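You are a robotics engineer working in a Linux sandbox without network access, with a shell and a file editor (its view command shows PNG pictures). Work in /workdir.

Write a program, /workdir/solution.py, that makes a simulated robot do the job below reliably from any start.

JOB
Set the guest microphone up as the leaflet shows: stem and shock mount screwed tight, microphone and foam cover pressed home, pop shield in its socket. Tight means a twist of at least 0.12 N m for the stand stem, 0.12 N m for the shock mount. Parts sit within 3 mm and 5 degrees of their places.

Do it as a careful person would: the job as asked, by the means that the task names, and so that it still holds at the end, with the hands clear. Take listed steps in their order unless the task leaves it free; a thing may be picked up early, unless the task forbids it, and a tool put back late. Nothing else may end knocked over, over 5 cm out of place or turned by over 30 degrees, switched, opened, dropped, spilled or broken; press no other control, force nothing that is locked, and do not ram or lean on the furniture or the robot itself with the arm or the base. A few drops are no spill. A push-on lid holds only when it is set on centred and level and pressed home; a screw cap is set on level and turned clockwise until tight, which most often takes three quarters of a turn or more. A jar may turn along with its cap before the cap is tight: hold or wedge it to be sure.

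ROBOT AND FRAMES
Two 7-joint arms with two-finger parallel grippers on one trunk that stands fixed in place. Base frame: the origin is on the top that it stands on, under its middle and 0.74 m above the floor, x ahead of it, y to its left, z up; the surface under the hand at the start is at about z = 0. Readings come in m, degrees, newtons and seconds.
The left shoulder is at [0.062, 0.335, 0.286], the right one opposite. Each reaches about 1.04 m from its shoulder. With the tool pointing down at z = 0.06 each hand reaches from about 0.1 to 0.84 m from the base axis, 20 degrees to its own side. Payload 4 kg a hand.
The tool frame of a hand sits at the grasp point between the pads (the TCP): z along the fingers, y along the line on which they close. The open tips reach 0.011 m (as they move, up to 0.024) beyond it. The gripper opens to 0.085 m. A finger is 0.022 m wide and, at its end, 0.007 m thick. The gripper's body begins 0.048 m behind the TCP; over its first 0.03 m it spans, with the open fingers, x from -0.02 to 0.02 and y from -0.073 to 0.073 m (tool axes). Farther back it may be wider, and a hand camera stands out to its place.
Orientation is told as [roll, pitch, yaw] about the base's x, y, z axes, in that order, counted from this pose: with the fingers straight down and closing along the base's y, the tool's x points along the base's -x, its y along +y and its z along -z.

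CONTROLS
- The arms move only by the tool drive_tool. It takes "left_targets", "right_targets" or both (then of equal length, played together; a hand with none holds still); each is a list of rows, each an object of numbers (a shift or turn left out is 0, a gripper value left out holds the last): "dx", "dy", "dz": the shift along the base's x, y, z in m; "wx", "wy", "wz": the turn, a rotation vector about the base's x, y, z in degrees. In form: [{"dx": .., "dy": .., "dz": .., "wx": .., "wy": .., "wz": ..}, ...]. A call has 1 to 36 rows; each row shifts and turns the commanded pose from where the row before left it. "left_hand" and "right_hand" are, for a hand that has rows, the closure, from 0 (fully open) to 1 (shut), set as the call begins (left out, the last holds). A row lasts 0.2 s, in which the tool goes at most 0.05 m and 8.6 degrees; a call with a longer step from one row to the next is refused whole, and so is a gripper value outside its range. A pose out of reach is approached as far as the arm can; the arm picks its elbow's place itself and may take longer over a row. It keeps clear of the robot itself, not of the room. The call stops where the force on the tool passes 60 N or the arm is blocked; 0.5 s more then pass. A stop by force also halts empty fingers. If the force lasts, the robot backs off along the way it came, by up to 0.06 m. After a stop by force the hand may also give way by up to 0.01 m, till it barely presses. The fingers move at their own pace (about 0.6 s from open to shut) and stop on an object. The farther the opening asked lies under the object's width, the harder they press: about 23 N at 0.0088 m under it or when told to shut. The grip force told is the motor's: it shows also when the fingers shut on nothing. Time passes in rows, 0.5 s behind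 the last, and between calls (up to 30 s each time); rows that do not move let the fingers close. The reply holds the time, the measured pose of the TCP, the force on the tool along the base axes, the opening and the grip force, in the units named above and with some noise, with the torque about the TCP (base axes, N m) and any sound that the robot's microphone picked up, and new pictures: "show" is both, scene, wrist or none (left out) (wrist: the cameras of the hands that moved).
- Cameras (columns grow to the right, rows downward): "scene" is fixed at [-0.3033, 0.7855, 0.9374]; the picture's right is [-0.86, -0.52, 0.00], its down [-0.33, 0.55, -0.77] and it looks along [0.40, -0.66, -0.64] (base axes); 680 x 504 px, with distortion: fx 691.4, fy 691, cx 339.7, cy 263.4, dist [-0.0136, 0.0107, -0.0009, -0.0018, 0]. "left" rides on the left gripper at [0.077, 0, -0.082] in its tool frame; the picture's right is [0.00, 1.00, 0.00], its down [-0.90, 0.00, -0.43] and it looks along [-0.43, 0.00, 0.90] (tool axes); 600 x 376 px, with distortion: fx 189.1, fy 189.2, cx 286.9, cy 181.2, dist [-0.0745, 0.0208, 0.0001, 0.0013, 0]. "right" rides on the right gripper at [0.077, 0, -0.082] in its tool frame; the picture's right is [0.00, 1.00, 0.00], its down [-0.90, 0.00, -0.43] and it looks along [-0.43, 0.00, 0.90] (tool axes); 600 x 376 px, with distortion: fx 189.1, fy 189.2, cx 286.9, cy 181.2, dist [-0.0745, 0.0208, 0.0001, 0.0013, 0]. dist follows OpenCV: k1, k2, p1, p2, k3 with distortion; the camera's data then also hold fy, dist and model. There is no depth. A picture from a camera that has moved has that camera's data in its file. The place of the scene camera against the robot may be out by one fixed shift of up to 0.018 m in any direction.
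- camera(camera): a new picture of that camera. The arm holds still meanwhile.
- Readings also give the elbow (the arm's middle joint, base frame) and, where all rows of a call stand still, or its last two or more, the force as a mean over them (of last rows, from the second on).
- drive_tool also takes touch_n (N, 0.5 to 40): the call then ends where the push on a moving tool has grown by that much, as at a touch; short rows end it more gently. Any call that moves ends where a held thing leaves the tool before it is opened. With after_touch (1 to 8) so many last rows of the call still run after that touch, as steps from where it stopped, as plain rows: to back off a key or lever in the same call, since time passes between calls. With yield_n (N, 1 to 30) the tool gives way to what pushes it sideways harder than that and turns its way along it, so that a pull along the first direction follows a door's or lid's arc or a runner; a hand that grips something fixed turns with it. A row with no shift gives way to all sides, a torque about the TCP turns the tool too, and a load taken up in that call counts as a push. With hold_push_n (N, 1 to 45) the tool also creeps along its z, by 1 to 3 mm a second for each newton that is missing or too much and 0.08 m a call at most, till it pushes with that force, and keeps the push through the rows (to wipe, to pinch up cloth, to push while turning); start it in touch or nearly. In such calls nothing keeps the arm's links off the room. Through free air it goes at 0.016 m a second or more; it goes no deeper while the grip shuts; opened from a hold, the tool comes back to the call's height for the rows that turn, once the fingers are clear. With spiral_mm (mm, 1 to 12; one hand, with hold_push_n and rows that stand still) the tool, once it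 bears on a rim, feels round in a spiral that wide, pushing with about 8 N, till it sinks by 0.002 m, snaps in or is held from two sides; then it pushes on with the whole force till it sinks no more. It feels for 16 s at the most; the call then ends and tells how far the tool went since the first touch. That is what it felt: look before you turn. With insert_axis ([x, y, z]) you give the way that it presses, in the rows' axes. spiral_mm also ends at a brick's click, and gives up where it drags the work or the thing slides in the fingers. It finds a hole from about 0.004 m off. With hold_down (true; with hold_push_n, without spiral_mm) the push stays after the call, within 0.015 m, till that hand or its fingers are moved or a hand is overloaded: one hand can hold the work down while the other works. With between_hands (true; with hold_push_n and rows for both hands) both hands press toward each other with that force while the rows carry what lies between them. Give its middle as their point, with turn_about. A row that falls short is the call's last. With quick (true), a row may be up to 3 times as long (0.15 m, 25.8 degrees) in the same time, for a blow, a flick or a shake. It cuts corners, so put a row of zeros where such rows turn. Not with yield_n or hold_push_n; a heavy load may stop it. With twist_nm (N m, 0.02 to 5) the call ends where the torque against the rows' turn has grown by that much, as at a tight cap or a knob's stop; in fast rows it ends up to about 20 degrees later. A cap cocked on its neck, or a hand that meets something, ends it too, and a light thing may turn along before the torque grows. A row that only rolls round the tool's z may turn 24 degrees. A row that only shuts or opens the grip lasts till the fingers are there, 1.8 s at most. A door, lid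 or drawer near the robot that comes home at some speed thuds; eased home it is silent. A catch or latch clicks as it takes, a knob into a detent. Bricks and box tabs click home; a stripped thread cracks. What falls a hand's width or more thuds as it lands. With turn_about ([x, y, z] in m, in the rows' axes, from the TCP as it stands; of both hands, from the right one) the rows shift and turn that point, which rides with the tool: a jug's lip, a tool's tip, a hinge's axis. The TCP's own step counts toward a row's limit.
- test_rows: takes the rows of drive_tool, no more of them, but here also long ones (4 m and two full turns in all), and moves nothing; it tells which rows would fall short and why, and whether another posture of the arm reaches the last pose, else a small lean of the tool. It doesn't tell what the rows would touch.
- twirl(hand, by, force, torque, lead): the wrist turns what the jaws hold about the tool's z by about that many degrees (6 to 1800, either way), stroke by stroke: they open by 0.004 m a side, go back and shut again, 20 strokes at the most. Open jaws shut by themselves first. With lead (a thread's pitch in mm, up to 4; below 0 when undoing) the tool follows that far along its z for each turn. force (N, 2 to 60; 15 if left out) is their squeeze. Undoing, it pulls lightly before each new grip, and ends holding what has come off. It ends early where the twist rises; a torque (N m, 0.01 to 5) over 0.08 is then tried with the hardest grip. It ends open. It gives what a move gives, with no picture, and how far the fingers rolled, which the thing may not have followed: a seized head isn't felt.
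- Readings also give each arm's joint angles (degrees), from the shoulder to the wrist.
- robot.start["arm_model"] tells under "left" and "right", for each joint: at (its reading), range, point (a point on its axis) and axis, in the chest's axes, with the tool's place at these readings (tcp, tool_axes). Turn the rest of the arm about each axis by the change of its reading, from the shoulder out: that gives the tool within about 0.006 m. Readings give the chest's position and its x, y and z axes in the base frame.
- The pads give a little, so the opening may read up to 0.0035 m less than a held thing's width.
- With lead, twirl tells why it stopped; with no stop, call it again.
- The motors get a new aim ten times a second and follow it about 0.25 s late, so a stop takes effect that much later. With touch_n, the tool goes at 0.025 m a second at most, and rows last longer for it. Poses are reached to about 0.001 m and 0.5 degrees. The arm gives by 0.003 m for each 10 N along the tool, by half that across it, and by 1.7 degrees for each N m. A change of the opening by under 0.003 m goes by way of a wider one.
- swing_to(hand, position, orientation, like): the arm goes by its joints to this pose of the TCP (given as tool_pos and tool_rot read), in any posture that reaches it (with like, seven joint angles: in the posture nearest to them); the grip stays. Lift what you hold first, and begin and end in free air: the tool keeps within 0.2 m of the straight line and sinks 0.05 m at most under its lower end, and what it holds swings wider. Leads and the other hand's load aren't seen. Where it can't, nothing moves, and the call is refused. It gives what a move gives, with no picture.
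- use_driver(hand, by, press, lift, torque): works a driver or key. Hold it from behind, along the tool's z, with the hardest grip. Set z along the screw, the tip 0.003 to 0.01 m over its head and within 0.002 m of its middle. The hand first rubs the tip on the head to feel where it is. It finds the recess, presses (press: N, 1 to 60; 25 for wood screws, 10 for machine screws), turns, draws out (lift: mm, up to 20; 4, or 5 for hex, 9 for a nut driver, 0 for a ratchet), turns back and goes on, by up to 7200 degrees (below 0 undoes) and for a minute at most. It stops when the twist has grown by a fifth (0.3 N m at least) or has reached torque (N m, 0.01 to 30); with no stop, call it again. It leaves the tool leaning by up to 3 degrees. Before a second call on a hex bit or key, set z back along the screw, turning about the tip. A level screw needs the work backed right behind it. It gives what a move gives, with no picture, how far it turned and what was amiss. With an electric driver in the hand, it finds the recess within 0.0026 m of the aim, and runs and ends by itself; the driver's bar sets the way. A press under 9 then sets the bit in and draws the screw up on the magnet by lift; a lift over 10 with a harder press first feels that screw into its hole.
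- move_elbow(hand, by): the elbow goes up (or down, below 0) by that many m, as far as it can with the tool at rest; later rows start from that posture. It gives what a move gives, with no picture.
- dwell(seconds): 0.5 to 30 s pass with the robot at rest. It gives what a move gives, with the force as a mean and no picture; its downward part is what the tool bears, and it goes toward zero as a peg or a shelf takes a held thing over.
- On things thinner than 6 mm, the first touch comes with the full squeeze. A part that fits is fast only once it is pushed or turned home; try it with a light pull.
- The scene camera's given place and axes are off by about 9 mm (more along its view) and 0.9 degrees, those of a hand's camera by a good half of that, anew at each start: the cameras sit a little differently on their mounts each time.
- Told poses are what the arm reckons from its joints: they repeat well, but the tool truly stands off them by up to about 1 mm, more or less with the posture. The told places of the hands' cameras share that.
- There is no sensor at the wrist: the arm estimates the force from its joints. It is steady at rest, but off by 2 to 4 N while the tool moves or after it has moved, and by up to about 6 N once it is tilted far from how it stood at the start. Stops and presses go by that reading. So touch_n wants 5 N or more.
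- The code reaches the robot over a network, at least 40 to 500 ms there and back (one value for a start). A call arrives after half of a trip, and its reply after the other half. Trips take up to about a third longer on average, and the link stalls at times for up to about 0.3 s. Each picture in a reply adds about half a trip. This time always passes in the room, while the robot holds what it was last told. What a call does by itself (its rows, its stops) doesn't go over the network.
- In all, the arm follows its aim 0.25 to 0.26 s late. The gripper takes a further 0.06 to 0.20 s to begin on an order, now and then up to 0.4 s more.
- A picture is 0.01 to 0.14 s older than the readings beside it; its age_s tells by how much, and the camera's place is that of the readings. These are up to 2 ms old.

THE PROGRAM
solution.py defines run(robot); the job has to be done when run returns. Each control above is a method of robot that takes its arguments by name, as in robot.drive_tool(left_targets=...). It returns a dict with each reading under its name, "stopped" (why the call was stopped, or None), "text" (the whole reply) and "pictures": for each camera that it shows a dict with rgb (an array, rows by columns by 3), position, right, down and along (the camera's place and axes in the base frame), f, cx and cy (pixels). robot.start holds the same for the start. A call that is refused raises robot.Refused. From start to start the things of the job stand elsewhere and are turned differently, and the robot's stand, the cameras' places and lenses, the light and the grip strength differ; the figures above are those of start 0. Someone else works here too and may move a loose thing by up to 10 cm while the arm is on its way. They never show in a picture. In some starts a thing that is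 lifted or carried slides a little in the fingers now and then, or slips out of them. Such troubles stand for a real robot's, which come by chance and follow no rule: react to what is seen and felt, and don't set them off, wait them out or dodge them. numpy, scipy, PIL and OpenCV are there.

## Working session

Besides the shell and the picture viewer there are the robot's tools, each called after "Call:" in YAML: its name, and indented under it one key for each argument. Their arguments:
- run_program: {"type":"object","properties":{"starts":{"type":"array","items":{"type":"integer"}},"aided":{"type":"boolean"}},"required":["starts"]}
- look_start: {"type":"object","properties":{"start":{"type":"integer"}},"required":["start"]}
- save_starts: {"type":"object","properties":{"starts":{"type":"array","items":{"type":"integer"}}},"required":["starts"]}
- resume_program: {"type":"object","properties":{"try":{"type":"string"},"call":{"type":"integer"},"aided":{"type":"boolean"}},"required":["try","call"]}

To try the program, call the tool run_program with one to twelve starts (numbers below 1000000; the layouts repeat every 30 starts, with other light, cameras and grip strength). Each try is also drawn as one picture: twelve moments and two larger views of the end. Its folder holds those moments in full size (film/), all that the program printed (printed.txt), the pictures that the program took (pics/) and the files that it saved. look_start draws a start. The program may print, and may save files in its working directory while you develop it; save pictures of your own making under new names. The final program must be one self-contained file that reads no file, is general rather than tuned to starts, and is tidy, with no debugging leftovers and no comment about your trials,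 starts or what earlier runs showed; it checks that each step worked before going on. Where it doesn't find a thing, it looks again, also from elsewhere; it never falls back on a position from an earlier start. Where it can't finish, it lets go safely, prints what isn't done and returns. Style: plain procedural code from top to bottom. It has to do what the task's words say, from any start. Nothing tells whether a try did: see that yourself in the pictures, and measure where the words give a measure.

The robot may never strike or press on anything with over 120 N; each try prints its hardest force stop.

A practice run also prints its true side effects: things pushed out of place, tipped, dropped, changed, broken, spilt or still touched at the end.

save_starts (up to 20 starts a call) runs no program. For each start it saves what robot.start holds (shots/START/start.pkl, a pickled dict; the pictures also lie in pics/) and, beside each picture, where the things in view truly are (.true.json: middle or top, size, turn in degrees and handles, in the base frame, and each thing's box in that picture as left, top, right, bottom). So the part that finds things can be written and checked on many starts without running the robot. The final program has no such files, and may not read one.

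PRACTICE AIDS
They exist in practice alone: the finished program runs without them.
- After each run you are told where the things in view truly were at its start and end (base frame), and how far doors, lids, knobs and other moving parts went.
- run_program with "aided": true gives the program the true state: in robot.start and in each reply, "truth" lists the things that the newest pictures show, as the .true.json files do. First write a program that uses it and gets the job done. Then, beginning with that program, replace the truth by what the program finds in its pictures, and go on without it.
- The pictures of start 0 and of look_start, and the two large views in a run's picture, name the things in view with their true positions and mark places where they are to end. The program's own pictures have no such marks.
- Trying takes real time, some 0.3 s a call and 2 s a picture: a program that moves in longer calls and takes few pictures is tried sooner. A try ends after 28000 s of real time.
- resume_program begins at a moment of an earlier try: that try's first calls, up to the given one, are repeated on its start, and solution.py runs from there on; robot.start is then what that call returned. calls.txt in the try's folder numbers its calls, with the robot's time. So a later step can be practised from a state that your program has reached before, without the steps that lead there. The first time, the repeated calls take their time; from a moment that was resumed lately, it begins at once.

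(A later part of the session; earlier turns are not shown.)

View /tmp/m0.png

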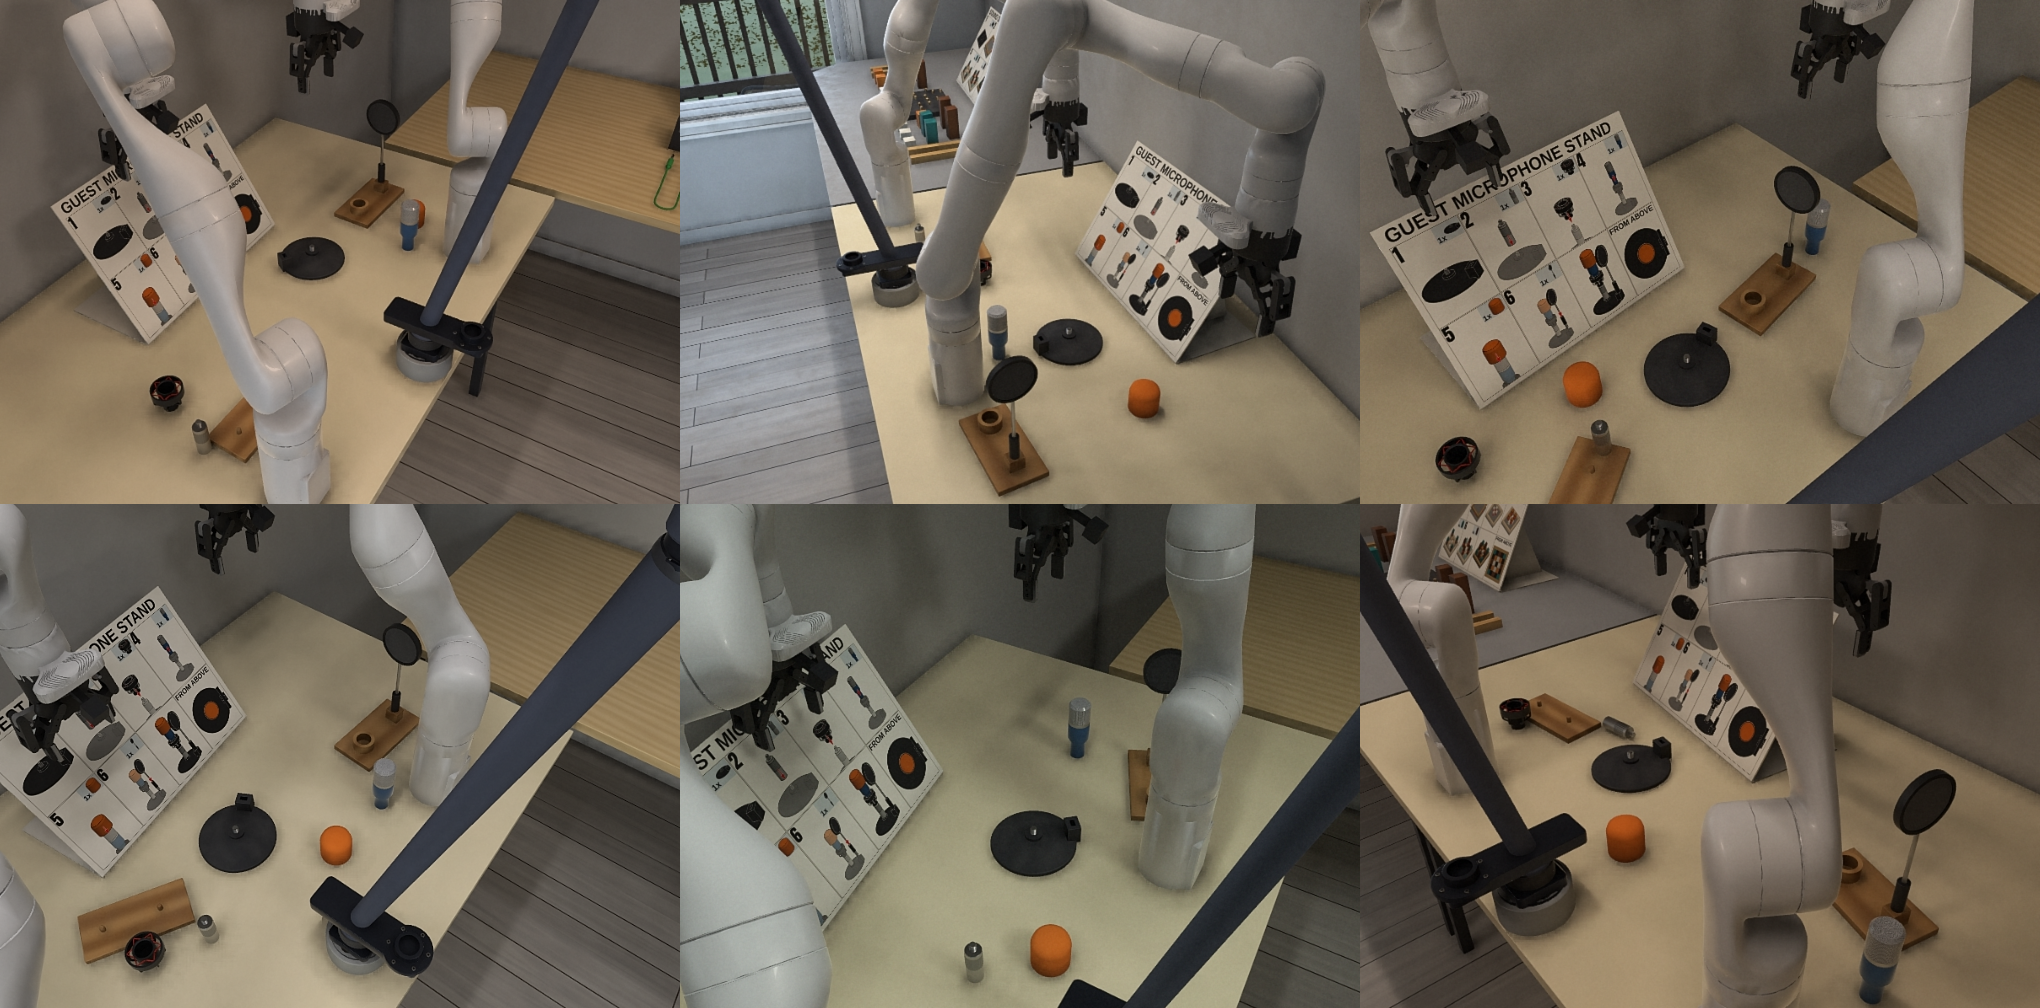

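```bash
cd /workdir; python3 -c "
import json,pickle
for s in range(30):
    T={}
    for c in ['scene','left','right']:
        for t in json.load(open(f'shots/{s}/pics/000_{c}.true.json'))['things']: T[t['name']]=t
    d=pickle.load(open(f'shots/{s}/start.pkl','rb'))
    P=d['pictures']
    print('---',s,d['left_tool_pos'],d['left_tool_rot'],d['right_tool_pos'],d['right_tool_rot'],'cam',P['scene']['position'], round(P['left']['f']), P['left']['rgb'].shape)
    for n in sorted(T):
        t=T[n]; print('   ',n.ljust(20),t['centre'],t['size'],t['yaw'],t['tilt'],t['foot_top_z'],{k:v for k,v in t.items() if k not in ('name','centre','size','yaw','tilt','foot_top_z','box')} or '')
" > layouts.txt; grep -e '---' layouts.txt; for n in "stand foot" "stand stem" "shock mount" "guest mic" "foam" "pop shield" "parts block" "leaflet"; do grep -e "$n" layouts.txt | sed 's/  */ /g' | cut -c1-120; done; grep -v -e '---' layouts.txt | cut -c1-24 | sort | uniq -c
```

```text
--- 0 [0.5404, 0.0621, 0.2872] [0.0, 0.0, 0.0] [0.3761, -0.2646, 0.3458] [0.0, 0.0, 0.0] cam [-0.3033  0.7855  0.9374] 189 (376, 600, 3)
--- 1 [0.376, -0.0133, 0.2631] [0.0, 0.0, 0.0] [0.4172, -0.6263, 0.3109] [0.0, 0.0, 0.0] cam [-0.1125 -1.2441  0.8972] 189 (376, 600, 3)
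--- 2 [0.5438, -0.0087, 0.2911] [0.0, 0.0, 0.0] [0.4351, -0.6135, 0.2737] [0.0, -0.1, 0.2] cam [-0.1725  0.1883  0.8215] 189 (376, 600, 3)
--- 3 [0.4554, 0.0618, 0.2449] [0.0, 0.0, 0.0] [0.5417, -0.3668, 0.2809] [0.0, 0.1, 0.3] cam [-0.1497  0.2794  0.8801] 189 (376, 600, 3)
--- 4 [0.5344, -0.0967, 0.2547] [0.0, 0.0, 0.0] [0.373, -0.5045, 0.318] [0.0, 0.0, -0.1] cam [-0.1047  0.3876  0.821 ] 189 (376, 600, 3)
--- 5 [0.4998, 0.3174, 0.2532] [0.0, 0.0, -0.1] [0.4526, -0.08, 0.2793] [0.1, 0.2, 0.0] cam [-0.2291 -0.5768  0.6299] 189 (376, 600, 3)
--- 6 [0.4394, 0.1377, 0.2774] [0.1, -0.1, 0.1] [0.4118, -0.206, 0.3437] [0.1, 0.1, -0.2] cam [-0.0136 -0.4776  0.8737] 189 (376, 600, 3)
--- 7 [0.4426, 0.4935, 0.3393] [0.0, -0.1, 0.1] [0.3732, 0.0424, 0.3314] [0.1, 0.1, 0.1] cam [-0.273  -0.5126  0.8083] 189 (376, 600, 3)
--- 8 [0.5375, 0.0807, 0.3156] [0.0, 0.0, 0.0] [0.445, -0.3108, 0.301] [0.0, -0.1, 0.1] cam [-0.2845  0.944   1.3148] 189 (376, 600, 3)
--- 9 [0.2054, 0.781, 0.2632] [0.0, -0.1, 0.0] [0.3759, 0.0139, 0.2999] [-0.1, 0.0, 0.0] cam [-0.6818 -0.2403  1.0712] 189 (376, 600, 3)
--- 10 [0.4004, 0.4387, 0.2837] [0.1, -0.2, -0.3] [0.376, 0.0144, 0.2982] [0.0, 0.0, 0.0] cam [0.1199 0.0828 0.9649] 189 (376, 600, 3)
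--- 11 [0.4602, 0.3895, 0.3184] [0.0, 0.0, 0.1] [0.3753, -0.0283, 0.2823] [0.0, 0.0, 0.0] cam [-0.3901  0.491   0.6441] 189 (376, 600, 3)
--- 12 [0.432, 0.483, 0.2911] [0.1, -0.1, 0.1] [0.3758, -0.0159, 0.2804] [-0.1, 0.0, 0.0] cam [-0.0611 -0.0239  0.9901] 189 (376, 600, 3)
--- 13 [0.4537, -0.0755, 0.3499] [0.0, 0.0, -0.1] [0.3885, -0.5086, 0.3292] [0.0, 0.0, 0.0] cam [-0.035   0.3567  0.6637] 189 (376, 600, 3)
--- 14 [0.443, 0.1238, 0.29] [0.0, 0.0, 0.0] [0.372, -0.2702, 0.3257] [0.0, -0.1, 0.0] cam [-0.6603 -0.6994  1.5289] 189 (376, 600, 3)
--- 15 [0.3927, 0.5791, 0.3446] [0.0, 0.0, -0.1] [0.4518, 0.0853, 0.2539] [0.0, 0.0, 0.0] cam [0.5811 0.6912 0.7884] 189 (376, 600, 3)
--- 16 [0.5415, -0.0407, 0.3192] [0.0, 0.0, 0.0] [0.3656, -0.5089, 0.3234] [0.1, 0.0, 0.1] cam [-0.1037  0.2447  0.8793] 189 (376, 600, 3)
--- 17 [0.4435, 0.1192, 0.247] [0.0, 0.1, 0.0] [0.4662, -0.3491, 0.2928] [-0.1, -0.1, 0.1] cam [-0.3425 -0.4918  0.7153] 189 (376, 600, 3)
--- 18 [0.458, 0.0462, 0.263] [0.1, 0.0, 0.1] [0.4956, -0.4313, 0.3415] [-0.1, -0.1, 0.0] cam [0.0427 0.4066 0.8531] 189 (376, 600, 3)
--- 19 [0.4262, 0.1719, 0.308] [0.0, 0.1, -0.1] [0.4834, -0.2472, 0.2558] [0.0, 0.0, 0.0] cam [-0.193   0.42    0.7374] 189 (376, 600, 3)
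--- 20 [0.5435, -0.0075, 0.298] [0.0, 0.0, 0.1] [0.4741, -0.41, 0.2509] [0.1, 0.0, 0.0] cam [-0.2504  1.0435  1.1664] 189 (376, 600, 3)
--- 21 [0.5427, -0.0279, 0.3227] [0.0, 0.0, -0.1] [0.388, -0.5611, 0.3364] [-0.1, -0.1, 0.1] cam [-0.3265 -1.1047  0.7919] 189 (376, 600, 3)
--- 22 [0.4914, 0.3901, 0.2914] [0.0, -0.1, 0.0] [0.376, -0.0154, 0.3053] [0.1, -0.1, 0.0] cam [-0.2454 -0.3518  0.7049] 189 (376, 600, 3)
--- 23 [0.4481, 0.5346, 0.2869] [0.0, 0.0, 0.0] [0.3749, 0.0279, 0.2828] [0.0, 0.0, 0.0] cam [0.169  0.9378 0.5945] 189 (376, 600, 3)
--- 24 [0.3758, -0.0179, 0.247] [0.0, 0.0, 0.0] [0.2099, -0.7816, 0.2661] [-0.1, 0.0, 0.0] cam [-0.2584 -0.9419  0.7085] 189 (376, 600, 3)
--- 25 [0.4254, 0.1743, 0.3032] [-0.1, 0.0, -0.1] [0.4945, -0.2253, 0.2967] [0.0, 0.0, -0.1] cam [-0.3663  0.9776  1.2476] 189 (376, 600, 3)
--- 26 [0.4583, 0.038, 0.2671] [0.0, 0.0, -0.1] [0.4625, -0.3943, 0.2629] [0.0, 0.0, 0.0] cam [-0.0739 -0.7093  0.844 ] 189 (376, 600, 3)
--- 27 [0.4058, 0.2152, 0.3206] [-0.1, 0.0, -0.1] [0.4449, -0.1177, 0.3172] [0.0, 0.0, 0.0] cam [-0.072  -0.3215  0.8506] 189 (376, 600, 3)
--- 28 [0.3927, 0.4887, 0.3306] [0.0, 0.0, 0.0] [0.3744, 0.0325, 0.342] [0.1, 0.0, 0.0] cam [-0.0642 -0.0241  0.9858] 189 (376, 600, 3)
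--- 29 [0.4357, 0.1473, 0.3038] [0.0, 0.0, 0.0] [0.4586, -0.2904, 0.2575] [0.0, -0.1, 0.1] cam [-0.1026  0.3103  0.8124] 189 (376, 600, 3)
 stand foot [0.327, -0.141, 0.019] [0.141, 0.136, 0.038] 57.0 0 [0.0, 0.038] 
 stand foot [0.295, -0.279, 0.019] [0.141, 0.136, 0.038] -173.0 0 [0.0, 0.038] 
 stand foot [0.285, -0.18, 0.019] [0.141, 0.136, 0.038] -71.0 0 [0.0, 0.038] 
 stand foot [0.28, -0.031, 0.019] [0.141, 0.136, 0.038] -61.0 0 [0.0, 0.038] 
 stand foot [0.26, -0.27, 0.019] [0.141, 0.136, 0.038] -139.0 0 [0.0, 0.038] 
 stand foot [0.281, 0.173, 0.019] [0.141, 0.136, 0.038] -6.0 0 [0.0, 0.038] 
 stand foot [0.342, -0.027, 0.019] [0.141, 0.136, 0.038] -4.0 0 [0.0, 0.038] 
 stand foot [0.167, 0.06, 0.019] [0.141, 0.136, 0.038] 176.0 0 [0.0, 0.038] 
 stand foot [0.331, -0.028, 0.019] [0.141, 0.136, 0.038] -178.0 0 [0.0, 0.038] 
 stand foot [0.06, 0.161, 0.019] [0.141, 0.136, 0.038] 115.0 0 [0.0, 0.038] 
 stand foot [0.363, 0.152, 0.019] [0.141, 0.136, 0.038] 105.0 0 [0.0, 0.038] 
 stand foot [0.21, 0.117, 0.019] [0.141, 0.136, 0.038] -101.0 0 [0.0, 0.038] 
 stand foot [0.154, 0.1, 0.019] [0.141, 0.136, 0.038] -107.0 0 [0.0, 0.038] 
 stand foot [0.212, -0.209, 0.019] [0.141, 0.136, 0.038] -43.0 0 [0.0, 0.038] 
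 stand foot [0.318, -0.12, 0.019] [0.141, 0.136, 0.038] -123.0 0 [0.0, 0.038] 
 stand foot [0.239, 0.261, 0.019] [0.141, 0.136, 0.038] -138.0 0 [0.0, 0.038] 
 stand foot [0.235, -0.245, 0.019] [0.141, 0.136, 0.038] 16.0 0 [0.0, 0.038] 
 stand foot [0.16, -0.142, 0.019] [0.141, 0.136, 0.038] 76.0 0 [0.0, 0.038] 
 stand foot [0.195, -0.065, 0.019] [0.141, 0.136, 0.038] 179.0 0 [0.0, 0.038] 
 stand foot [0.336, -0.083, 0.019] [0.141, 0.136, 0.038] -28.0 0 [0.0, 0.038] 
 stand foot [0.269, -0.074, 0.019] [0.141, 0.136, 0.038] -41.0 0 [0.0, 0.038] 
 stand foot [0.304, -0.231, 0.019] [0.141, 0.136, 0.038] 57.0 0 [0.0, 0.038] 
 stand foot [0.231, 0.031, 0.019] [0.141, 0.136, 0.038] 85.0 0 [0.0, 0.038] 
 stand foot [0.273, 0.2, 0.019] [0.141, 0.136, 0.038] 80.0 0 [0.0, 0.038] 
 stand foot [0.241, -0.195, 0.019] [0.141, 0.136, 0.038] 15.0 0 [0.0, 0.038] 
 stand foot [0.224, -0.04, 0.019] [0.141, 0.136, 0.038] -6.0 0 [0.0, 0.038] 
 stand foot [0.374, -0.099, 0.019] [0.141, 0.136, 0.038] -172.0 0 [0.0, 0.038] 
 stand foot [0.223, 0.037, 0.019] [0.141, 0.136, 0.038] -110.0 0 [0.0, 0.038] 
 stand foot [0.337, 0.187, 0.019] [0.141, 0.136, 0.038] 90.0 0 [0.0, 0.038] 
 stand foot [0.268, -0.002, 0.019] [0.141, 0.136, 0.038] -79.0 0 [0.0, 0.038] 
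 stand stem [0.224, 0.343, 0.036] [0.023, 0.023, 0.072] 118.0 0 [0.0, 0.072] 
 stand stem [0.088, 0.16, 0.036] [0.023, 0.023, 0.072] -109.0 0 [0.0, 0.072] 
 stand stem [0.252, 0.001, 0.048] [0.023, 0.023, 0.072] -20.0 0 [0.012, 0.084] 
 stand stem [0.191, 0.128, 0.036] [0.023, 0.023, 0.072] -149.0 0 [0.0, 0.072] 
 stand stem [0.215, -0.025, 0.036] [0.023, 0.023, 0.072] -67.0 0 [0.0, 0.072] 
 stand stem [0.332, 0.282, 0.012] [0.023, 0.023, 0.072] -171.0 90 [-0.005, 0.028] 
 stand stem [0.191, 0.229, 0.036] [0.023, 0.023, 0.072] 162.0 0 [0.0, 0.072] 
 stand stem [0.208, 0.489, 0.036] [0.023, 0.023, 0.072] 160.0 0 [0.0, 0.072] 
 stand stem [0.05, 0.073, 0.036] [0.023, 0.023, 0.072] 56.0 0 [0.0, 0.072] 
 stand stem [0.171, 0.544, 0.036] [0.023, 0.023, 0.072] 99.0 0 [0.0, 0.072] 
 stand stem [0.322, 0.341, 0.036] [0.023, 0.023, 0.072] 90.0 0 [0.0, 0.072] 
 stand stem [0.177, 0.231, 0.036] [0.023, 0.023, 0.072] -152.0 0 [0.0, 0.072] 
 stand stem [0.206, 0.222, 0.036] [0.023, 0.023, 0.072] 7.0 0 [0.0, 0.072] 
 stand stem [0.181, 0.013, 0.036] [0.023, 0.023, 0.072] 36.0 0 [0.0, 0.072] 
 stand stem [0.164, 0.268, 0.036] [0.023, 0.023, 0.072] 93.0 0 [0.0, 0.072] 
 stand stem [0.534, 0.334, 0.036] [0.023, 0.023, 0.072] 175.0 0 [0.0, 0.072] 
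 stand stem [0.218, 0.273, 0.036] [0.023, 0.023, 0.072] -46.0 0 [0.0, 0.072] 
 stand stem [0.169, 0.151, 0.036] [0.023, 0.023, 0.072] -105.0 0 [0.0, 0.072] 
 stand stem [0.254, 0.214, 0.048] [0.023, 0.023, 0.072] 121.0 0 [0.012, 0.084] 
 stand stem [0.321, 0.299, 0.036] [0.023, 0.023, 0.072] -83.0 0 [0.0, 0.072] 
 stand stem [0.361, 0.156, 0.036] [0.023, 0.023, 0.072] -56.0 0 [0.0, 0.072] 
 stand stem [0.366, -0.042, 0.036] [0.023, 0.023, 0.072] 30.0 0 [0.0, 0.072] 
 stand stem [0.305, 0.492, 0.036] [0.023, 0.023, 0.072] -34.0 0 [0.0, 0.072] 
 stand stem [0.237, 0.324, 0.036] [0.023, 0.023, 0.072] -99.0 0 [0.0, 0.072] 
 stand stem [0.154, 0.053, 0.036] [0.023, 0.023, 0.072] -159.0 0 [0.0, 0.072] 
 stand stem [0.343, 0.333, 0.036] [0.023, 0.023, 0.072] 146.0 0 [0.0, 0.072] 
 stand stem [0.137, 0.025, 0.012] [0.023, 0.023, 0.072] -51.0 90 [-0.002, 0.025] 
 stand stem [0.304, 0.199, 0.036] [0.023, 0.023, 0.072] -77.0 0 [0.0, 0.072] 
 stand stem [0.188, 0.256, 0.036] [0.023, 0.023, 0.072] 20.0 0 [0.0, 0.072] 
 stand stem [0.298, 0.151, 0.036] [0.023, 0.023, 0.072] -101.0 0 [0.0, 0.072] 
 shock mount [0.329, 0.303, 0.024] [0.055, 0.055, 0.048] 122.0 0 [0.0, 0.048] 
 shock mount [0.186, -0.021, 0.024] [0.055, 0.055, 0.048] 146.0 0 [0.0, 0.048] 
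 shock mount [0.356, 0.163, 0.024] [0.055, 0.055, 0.048] 140.0 0 [0.0, 0.048] 
 shock mount [0.24, 0.209, 0.024] [0.055, 0.055, 0.048] -66.0 0 [0.0, 0.048] 
 shock mount [0.2, 0.428, 0.024] [0.055, 0.055, 0.048] 91.0 0 [0.0, 0.048] 
 shock mount [0.242, 0.361, 0.024] [0.055, 0.055, 0.048] -110.0 0 [0.0, 0.048] 
 shock mount [0.294, 0.19, 0.024] [0.055, 0.055, 0.048] 64.0 0 [0.0, 0.048] 
 shock mount [0.202, -0.018, 0.024] [0.055, 0.055, 0.048] 65.0 0 [0.0, 0.048] 
 shock mount [0.102, 0.493, 0.024] [0.055, 0.055, 0.048] 23.0 0 [0.0, 0.048] 
 shock mount [0.216, 0.125, 0.024] [0.055, 0.055, 0.048] 129.0 0 [0.0, 0.048] 
 shock mount [0.328, 0.303, 0.024] [0.055, 0.055, 0.048] 51.0 0 [0.0, 0.048] 
 shock mount [0.266, 0.36, 0.036] [0.055, 0.055, 0.048] 90.0 0 [0.012, 0.06] 
 shock mount [0.321, -0.048, 0.024] [0.055, 0.055, 0.048] 22.0 0 [0.0, 0.048] 
 shock mount [0.225, 0.038, 0.024] [0.055, 0.055, 0.048] -110.0 0 [0.0, 0.048] 
 shock mount [0.395, 0.553, 0.024] [0.055, 0.055, 0.048] 136.0 0 [0.0, 0.048] 
 shock mount [0.292, -0.023, 0.024] [0.055, 0.055, 0.048] 106.0 0 [0.0, 0.048] 
 shock mount [0.298, 0.157, 0.024] [0.055, 0.055, 0.048] 95.0 0 [0.0, 0.048] 
 shock mount [0.101, 0.087, 0.024] [0.055, 0.055, 0.048] 161.0 0 [0.0, 0.048] 
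 shock mount [0.153, 0.057, 0.024] [0.055, 0.055, 0.048] -2.0 0 [0.0, 0.048] 
 shock mount [0.142, 0.235, 0.024] [0.055, 0.055, 0.048] 46.0 0 [0.0, 0.048] 
 shock mount [0.178, 0.09, 0.036] [0.055, 0.055, 0.048] 147.0 0 [0.012, 0.06] 
 shock mount [0.272, 0.218, 0.024] [0.055, 0.055, 0.048] -128.0 0 [0.0, 0.048] 
 shock mount [0.091, 0.433, 0.036] [0.055, 0.055, 0.048] -86.0 0 [0.012, 0.06] 
 shock mount [0.155, 0.165, 0.024] [0.055, 0.055, 0.048] 88.0 0 [0.0, 0.048] 
 shock mount [0.304, 0.166, 0.024] [0.055, 0.055, 0.048] 135.0 0 [0.0, 0.048] 
 shock mount [0.068, 0.197, 0.027] [0.055, 0.055, 0.048] 37.0 90 [-0.012, 0.065] 
 shock mount [0.154, 0.39, 0.024] [0.055, 0.055, 0.048] -107.0 0 [0.0, 0.048] 
 shock mount [0.241, 0.477, 0.024] [0.055, 0.055, 0.048] 25.0 0 [0.0, 0.048] 
 shock mount [0.109, 0.079, 0.024] [0.055, 0.055, 0.048] 115.0 0 [0.0, 0.048] 
 guest microphone [0.169, -0.279, 0.058] [0.038, 0.037, 0.115] -89.0 0 [0.0, 0.115] 
 guest microphone [0.154, -0.27, 0.058] [0.038, 0.037, 0.115] -174.0 0 [0.0, 0.115] 
 guest microphone [0.337, -0.529, 0.058] [0.038, 0.037, 0.115] 18.0 0 [0.0, 0.115] 
 guest microphone [0.117, -0.239, 0.058] [0.038, 0.037, 0.115] -7.0 0 [0.0, 0.115] 
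 guest microphone [0.299, -0.501, 0.058] [0.038, 0.037, 0.115] -179.0 0 [0.0, 0.115] 
 guest microphone [0.223, -0.369, 0.058] [0.038, 0.037, 0.115] 94.0 0 [0.0, 0.115] 
 guest microphone [0.148, -0.327, 0.019] [0.038, 0.037, 0.115] -176.0 90 [-0.006, 0.044] 
 guest microphone [0.088, -0.201, 0.058] [0.038, 0.037, 0.115] -97.0 0 [0.0, 0.115] 
 guest microphone [0.16, -0.24, 0.058] [0.038, 0.037, 0.115] 8.0 0 [0.0, 0.115] 
 guest microphone [0.149, -0.026, 0.058] [0.038, 0.037, 0.115] 15.0 0 [0.0, 0.115] 
 guest microphone [0.321, -0.035, 0.058] [0.038, 0.037, 0.115] -20.0 0 [0.0, 0.115] 
 guest microphone [0.419, -0.134, 0.019] [0.038, 0.037, 0.115] 143.0 90 [-0.007, 0.045] 
 guest microphone [0.143, -0.124, 0.058] [0.038, 0.037, 0.115] -148.0 0 [0.0, 0.115] 
 guest microphone [0.23, -0.388, 0.058] [0.038, 0.037, 0.115] -76.0 0 [0.0, 0.115] 
 guest microphone [0.148, -0.195, 0.058] [0.038, 0.037, 0.115] -4.0 0 [0.0, 0.115] 
 guest microphone [0.121, -0.083, 0.07] [0.038, 0.037, 0.115] -32.0 0 [0.012, 0.127] 
 guest microphone [0.298, -0.422, 0.058] [0.038, 0.037, 0.115] -101.0 0 [0.0, 0.115] 
 guest microphone [0.169, 0.008, 0.058] [0.038, 0.037, 0.115] -174.0 0 [0.0, 0.115] 
 guest microphone [0.194, -0.43, 0.07] [0.038, 0.037, 0.115] -89.0 0 [0.012, 0.127] 
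 guest microphone [0.323, -0.251, 0.058] [0.038, 0.037, 0.115] 18.0 0 [0.0, 0.115] 
 guest microphone [0.161, -0.379, 0.058] [0.038, 0.037, 0.115] -76.0 0 [0.0, 0.115] 
 guest microphone [0.192, -0.384, 0.058] [0.038, 0.037, 0.115] -63.0 0 [0.0, 0.115] 
 guest microphone [0.363, -0.232, 0.058] [0.038, 0.037, 0.115] 46.0 0 [0.0, 0.115] 
 guest microphone [0.151, -0.164, 0.058] [0.038, 0.037, 0.115] 9.0 0 [0.0, 0.115] 
 guest microphone [0.213, -0.527, 0.07] [0.038, 0.037, 0.115] -6.0 0 [0.012, 0.127] 
 guest microphone [0.371, -0.341, 0.058] [0.038, 0.037, 0.115] 0.0 0 [0.0, 0.115] 
 guest microphone [0.365, -0.219, 0.058] [0.038, 0.037, 0.115] -95.0 0 [0.0, 0.115] 
 guest microphone [0.163, -0.133, 0.058] [0.038, 0.037, 0.115] 134.0 0 [0.0, 0.115] 
 guest microphone [0.268, -0.166, 0.07] [0.038, 0.037, 0.115] -116.0 0 [0.012, 0.127] 
 guest microphone [0.161, -0.253, 0.058] [0.038, 0.037, 0.115] 116.0 0 [0.0, 0.115] 
 foam cover [0.199, -0.363, 0.027] [0.054, 0.054, 0.054] -90.0 0 [0.0, 0.054] 
 foam cover [0.357, -0.487, 0.027] [0.054, 0.054, 0.054] -172.0 0 [0.0, 0.054] 
 foam cover [0.355, -0.032, 0.027] [0.054, 0.054, 0.054] 4.0 0 [0.0, 0.054] 
 foam cover [0.124, -0.109, 0.027] [0.054, 0.054, 0.054] -92.0 0 [0.0, 0.054] 
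 foam cover [0.139, -0.094, 0.027] [0.054, 0.054, 0.054] -175.0 0 [0.0, 0.054] 
 foam cover [0.154, 0.013, 0.027] [0.054, 0.054, 0.054] 20.0 0 [0.0, 0.054] 
 foam cover [0.196, 0.001, 0.027] [0.054, 0.054, 0.054] -101.0 0 [0.0, 0.054] 
 foam cover [0.251, -0.07, 0.027] [0.054, 0.054, 0.054] -14.0 0 [0.0, 0.054] 
 foam cover [0.276, -0.176, 0.027] [0.054, 0.054, 0.054] -92.0 0 [0.0, 0.054] 
 foam cover [0.221, -0.031, 0.027] [0.054, 0.054, 0.054] -105.0 0 [0.0, 0.054] 
 foam cover [0.125, 0.142, 0.027] [0.054, 0.054, 0.054] -29.0 0 [0.0, 0.054] 
 foam cover [0.219, -0.067, 0.027] [0.054, 0.054, 0.054] -5.0 0 [0.0, 0.054] 
 foam cover [0.135, -0.031, 0.027] [0.054, 0.054, 0.054] -177.0 0 [0.0, 0.054] 
 foam cover [0.377, -0.434, 0.027] [0.054, 0.054, 0.054] -170.0 0 [0.0, 0.054] 
 foam cover [0.319, -0.305, 0.027] [0.054, 0.054, 0.054] 14.0 0 [0.0, 0.054] 
 foam cover [0.068, 0.193, 0.027] [0.054, 0.054, 0.054] -66.0 0 [0.0, 0.054] 
 foam cover [0.05, -0.172, 0.027] [0.054, 0.054, 0.054] 154.0 0 [0.0, 0.054] 
 foam cover [0.136, -0.2, 0.027] [0.054, 0.054, 0.054] -72.0 0 [0.0, 0.054] 
 foam cover [0.149, -0.224, 0.027] [0.054, 0.054, 0.054] -97.0 0 [0.0, 0.054] 
 foam cover [0.18, -0.226, 0.027] [0.054, 0.054, 0.054] -151.0 0 [0.0, 0.054] 
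 foam cover [0.364, -0.402, 0.027] [0.054, 0.054, 0.054] 51.0 0 [0.0, 0.054] 
 foam cover [0.161, 0.211, 0.027] [0.054, 0.054, 0.054] -71.0 0 [0.0, 0.054] 
 foam cover [0.114, 0.182, 0.027] [0.054, 0.054, 0.054] -39.0 0 [0.0, 0.054] 
 foam cover [0.278, -0.334, 0.027] [0.054, 0.054, 0.054] -111.0 0 [0.0, 0.054] 
 foam cover [0.257, -0.163, 0.027] [0.054, 0.054, 0.054] -106.0 0 [0.0, 0.054] 
 foam cover [0.181, -0.343, 0.027] [0.054, 0.054, 0.054] 95.0 0 [0.0, 0.054] 
 foam cover [0.086, -0.235, 0.027] [0.054, 0.054, 0.054] -14.0 0 [0.0, 0.054] 
 foam cover [0.22, -0.025, 0.027] [0.054, 0.054, 0.054] -97.0 0 [0.0, 0.054] 
 foam cover [0.331, -0.141, 0.027] [0.054, 0.054, 0.054] -143.0 0 [0.0, 0.054] 
 pop shield [0.314, -0.43, 0.128] [0.017, 0.08, 0.23] -93.0 0 [0.013, 0.243] 
 pop shield [0.099, -0.544, 0.128] [0.017, 0.08, 0.23] -82.0 0 [0.013, 0.243] 
 pop shield [0.321, -0.438, 0.128] [0.017, 0.08, 0.23] -81.0 0 [0.013, 0.243] 
 pop shield [0.21, -0.423, 0.128] [0.017, 0.08, 0.23] -95.0 0 [0.013, 0.243] 
 pop shield [0.164, -0.533, 0.128] [0.017, 0.08, 0.23] -65.0 0 [0.013, 0.243] 
 pop shield [0.325, -0.326, 0.128] [0.017, 0.08, 0.23] -103.0 0 [0.013, 0.243] 
 pop shield [0.183, -0.197, 0.128] [0.017, 0.08, 0.23] -77.0 0 [0.013, 0.243] 
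 pop shield [0.28, -0.316, 0.128] [0.017, 0.08, 0.23] -118.0 0 [0.013, 0.243] 
 pop shield [0.243, -0.425, 0.128] [0.017, 0.08, 0.23] -72.0 0 [0.013, 0.243] 
 pop shield [0.169, -0.234, 0.128] [0.017, 0.08, 0.23] -81.0 0 [0.013, 0.243] 
 pop shield [0.127, -0.162, 0.128] [0.017, 0.08, 0.23] -104.0 0 [0.013, 0.243] 
 pop shield [0.276, -0.287, 0.128] [0.017, 0.08, 0.23] -124.0 0 [0.013, 0.243] 
 pop shield [0.314, -0.152, 0.128] [0.017, 0.08, 0.23] -75.0 0 [0.013, 0.243] 
 pop shield [0.243, -0.588, 0.128] [0.017, 0.08, 0.23] -84.0 0 [0.013, 0.243] 
 pop shield [0.3, -0.536, 0.128] [0.017, 0.08, 0.23] -78.0 0 [0.013, 0.243] 
 pop shield [0.118, -0.136, 0.128] [0.017, 0.08, 0.23] -117.0 0 [0.013, 0.243] 
 pop shield [0.168, -0.507, 0.128] [0.017, 0.08, 0.23] -103.0 0 [0.013, 0.243] 
 pop shield [0.321, -0.4, 0.128] [0.017, 0.08, 0.23] -64.0 0 [0.013, 0.243] 
 pop shield [0.215, -0.475, 0.128] [0.017, 0.08, 0.23] -68.0 0 [0.013, 0.243] 
 pop shield [0.373, -0.514, 0.128] [0.017, 0.08, 0.23] -96.0 0 [0.013, 0.243] 
 pop shield [0.266, -0.437, 0.128] [0.017, 0.08, 0.23] -118.0 0 [0.013, 0.243] 
 pop shield [0.242, -0.638, 0.128] [0.017, 0.08, 0.23] -99.0 0 [0.013, 0.243] 
 pop shield [0.134, -0.223, 0.128] [0.017, 0.08, 0.23] -85.0 0 [0.013, 0.243] 
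 pop shield [0.314, -0.109, 0.128] [0.017, 0.08, 0.23] -116.0 0 [0.013, 0.243] 
 pop shield [0.267, -0.576, 0.128] [0.017, 0.08, 0.23] -60.0 0 [0.013, 0.243] 
 pop shield [0.279, -0.351, 0.128] [0.017, 0.08, 0.23] -124.0 0 [0.013, 0.243] 
 pop shield [0.27, -0.602, 0.128] [0.017, 0.08, 0.23] -75.0 0 [0.013, 0.243] 
 pop shield [0.353, -0.231, 0.128] [0.017, 0.08, 0.23] -85.0 0 [0.013, 0.243] 
 pop shield [0.277, -0.24, 0.128] [0.017, 0.08, 0.23] -63.0 0 [0.013, 0.243] 
 pop shield [0.281, -0.459, 0.128] [0.017, 0.08, 0.23] -54.0 0 [0.013, 0.243] 
 parts block [0.316, -0.38, 0.019] [0.17, 0.09, 0.037] -93.0 0 [0.0, 0.037] 
 parts block [0.313, -0.388, 0.019] [0.17, 0.09, 0.037] -81.0 0 [0.0, 0.037] 
 parts block [0.214, -0.373, 0.019] [0.17, 0.09, 0.037] -95.0 0 [0.0, 0.037] 
 parts block [0.143, -0.488, 0.019] [0.17, 0.09, 0.037] -65.0 0 [0.0, 0.037] 
 parts block [0.337, -0.277, 0.019] [0.17, 0.09, 0.037] -103.0 0 [0.0, 0.037] 
 parts block [0.172, -0.148, 0.019] [0.17, 0.09, 0.037] -77.0 0 [0.0, 0.037] 
 parts block [0.227, -0.377, 0.019] [0.17, 0.09, 0.037] -72.0 0 [0.0, 0.037] 
 parts block [0.161, -0.185, 0.019] [0.17, 0.09, 0.037] -81.0 0 [0.0, 0.037] 
 parts block [0.139, -0.113, 0.019] [0.17, 0.09, 0.037] -104.0 0 [0.0, 0.037] 
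 parts block [0.304, -0.246, 0.019] [0.17, 0.09, 0.037] -124.0 0 [0.0, 0.037] 
 parts block [0.301, -0.104, 0.019] [0.17, 0.09, 0.037] -75.0 0 [0.0, 0.037] 
 parts block [0.237, -0.538, 0.019] [0.17, 0.09, 0.037] -84.0 0 [0.0, 0.037] 
 parts block [0.289, -0.488, 0.019] [0.17, 0.09, 0.037] -78.0 0 [0.0, 0.037] 
 parts block [0.141, -0.091, 0.019] [0.17, 0.09, 0.037] -117.0 0 [0.0, 0.037] 
 parts block [0.18, -0.459, 0.019] [0.17, 0.09, 0.037] -103.0 0 [0.0, 0.037] 
 parts block [0.299, -0.355, 0.019] [0.17, 0.09, 0.037] -64.0 0 [0.0, 0.037] 
 parts block [0.197, -0.429, 0.019] [0.17, 0.09, 0.037] -68.0 0 [0.0, 0.037] 
 parts block [0.379, -0.465, 0.019] [0.17, 0.09, 0.037] -96.0 0 [0.0, 0.037] 
 parts block [0.289, -0.393, 0.019] [0.17, 0.09, 0.037] -118.0 0 [0.0, 0.037] 
 parts block [0.25, -0.589, 0.019] [0.17, 0.09, 0.037] -99.0 0 [0.0, 0.037] 
 parts block [0.129, -0.174, 0.019] [0.17, 0.09, 0.037] -85.0 0 [0.0, 0.037] 
 parts block [0.336, -0.064, 0.019] [0.17, 0.09, 0.037] -116.0 0 [0.0, 0.037] 
 parts block [0.242, -0.532, 0.019] [0.17, 0.09, 0.037] -60.0 0 [0.0, 0.037] 
 parts block [0.306, -0.309, 0.019] [0.17, 0.09, 0.037] -124.0 0 [0.0, 0.037] 
 parts block [0.257, -0.554, 0.019] [0.17, 0.09, 0.037] -75.0 0 [0.0, 0.037] 
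 parts block [0.349, -0.182, 0.019] [0.17, 0.09, 0.037] -85.0 0 [0.0, 0.037] 
 parts block [0.254, -0.195, 0.019] [0.17, 0.09, 0.037] -63.0 0 [0.0, 0.037] 
 parts block [0.251, -0.419, 0.019] [0.17, 0.09, 0.037] -54.0 0 [0.0, 0.037] 
 microphone leaflet [0.555, 0.009, 0.133] [0.42, 0.193, 0.265] -89.0 0 [0.0, 0.265] 
 microphone leaflet [0.542, -0.189, 0.133] [0.42, 0.193, 0.265] -85.0 0 [0.0, 0.265] 
 microphone leaflet [0.539, -0.101, 0.133] [0.42, 0.193, 0.265] -86.0 0 [0.0, 0.265] 
 microphone leaflet [0.53, -0.033, 0.133] [0.42, 0.193, 0.265] -83.0 0 [0.0, 0.265] 
 microphone leaflet [0.552, -0.12, 0.133] [0.42, 0.193, 0.265] -83.0 0 [0.0, 0.265] 
 microphone leaflet [0.531, 0.207, 0.133] [0.42, 0.193, 0.265] -98.0 0 [0.0, 0.265] 
 microphone leaflet [0.576, 0.091, 0.133] [0.42, 0.193, 0.265] -78.0 0 [0.0, 0.265] 
 microphone leaflet [0.499, 0.073, 0.133] [0.42, 0.193, 0.265] -90.0 0 [0.0, 0.265] 
 microphone leaflet [0.581, -0.021, 0.133] [0.42, 0.193, 0.265] -98.0 0 [0.0, 0.265] 
 microphone leaflet [0.488, 0.006, 0.133] [0.42, 0.193, 0.265] -105.0 0 [0.0, 0.265] 
 microphone leaflet [0.603, 0.052, 0.133] [0.42, 0.193, 0.265] -84.0 0 [0.0, 0.265] 
 microphone leaflet [0.541, 0.083, 0.133] [0.42, 0.193, 0.265] -80.0 0 [0.0, 0.265] 
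 microphone leaflet [0.567, 0.074, 0.133] [0.42, 0.193, 0.265] -85.0 0 [0.0, 0.265] 
 microphone leaflet [0.583, -0.277, 0.133] [0.42, 0.193, 0.265] -90.0 0 [0.0, 0.265] 
 microphone leaflet [0.565, -0.027, 0.133] [0.42, 0.193, 0.265] -102.0 0 [0.0, 0.265] 
 microphone leaflet [0.506, 0.017, 0.133] [0.42, 0.193, 0.265] -143.0 0 [0.0, 0.265] 
 microphone leaflet [0.524, -0.057, 0.133] [0.42, 0.193, 0.265] -74.0 0 [0.0, 0.265] 
 microphone leaflet [0.509, -0.014, 0.133] [0.42, 0.193, 0.265] -105.0 0 [0.0, 0.265] 
 microphone leaflet [0.481, -0.232, 0.133] [0.42, 0.193, 0.265] -101.0 0 [0.0, 0.265] 
 microphone leaflet [0.565, -0.031, 0.133] [0.42, 0.193, 0.265] -93.0 0 [0.0, 0.265] 
 microphone leaflet [0.562, -0.015, 0.133] [0.42, 0.193, 0.265] -105.0 0 [0.0, 0.265] 
 microphone leaflet [0.557, -0.221, 0.133] [0.42, 0.193, 0.265] -91.0 0 [0.0, 0.265] 
 microphone leaflet [0.504, 0.173, 0.133] [0.42, 0.193, 0.265] -94.0 0 [0.0, 0.265] 
 microphone leaflet [0.581, 0.223, 0.133] [0.42, 0.193, 0.265] -99.0 0 [0.0, 0.265] 
 microphone leaflet [0.504, -0.095, 0.133] [0.42, 0.193, 0.265] -89.0 0 [0.0, 0.265] 
 microphone leaflet [0.57, -0.119, 0.133] [0.42, 0.193, 0.265] -90.0 0 [0.0, 0.265] 
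 microphone leaflet [0.601, -0.257, 0.133] [0.42, 0.193, 0.265] -95.0 0 [0.0, 0.265] 
 microphone leaflet [0.542, 0.042, 0.133] [0.42, 0.193, 0.265] -90.0 0 [0.0, 0.265] 
 microphone leaflet [0.566, 0.102, 0.133] [0.42, 0.193, 0.265] -92.0 0 [0.0, 0.265] 
 microphone leaflet [0.536, -0.049, 0.133] [0.42, 0.193, 0.265] -94.0 0 [0.0, 0.265] 
      1     brown block         
     29     foam cover          
      1     frame rail          
     30     guest microphone    
     30     microphone leaflet  
     28     parts block         
     23     peg board           
     30     pop shield          
     29     shock mount         
     30     stand foot          
     30     stand stem          
      1     teal block          
```

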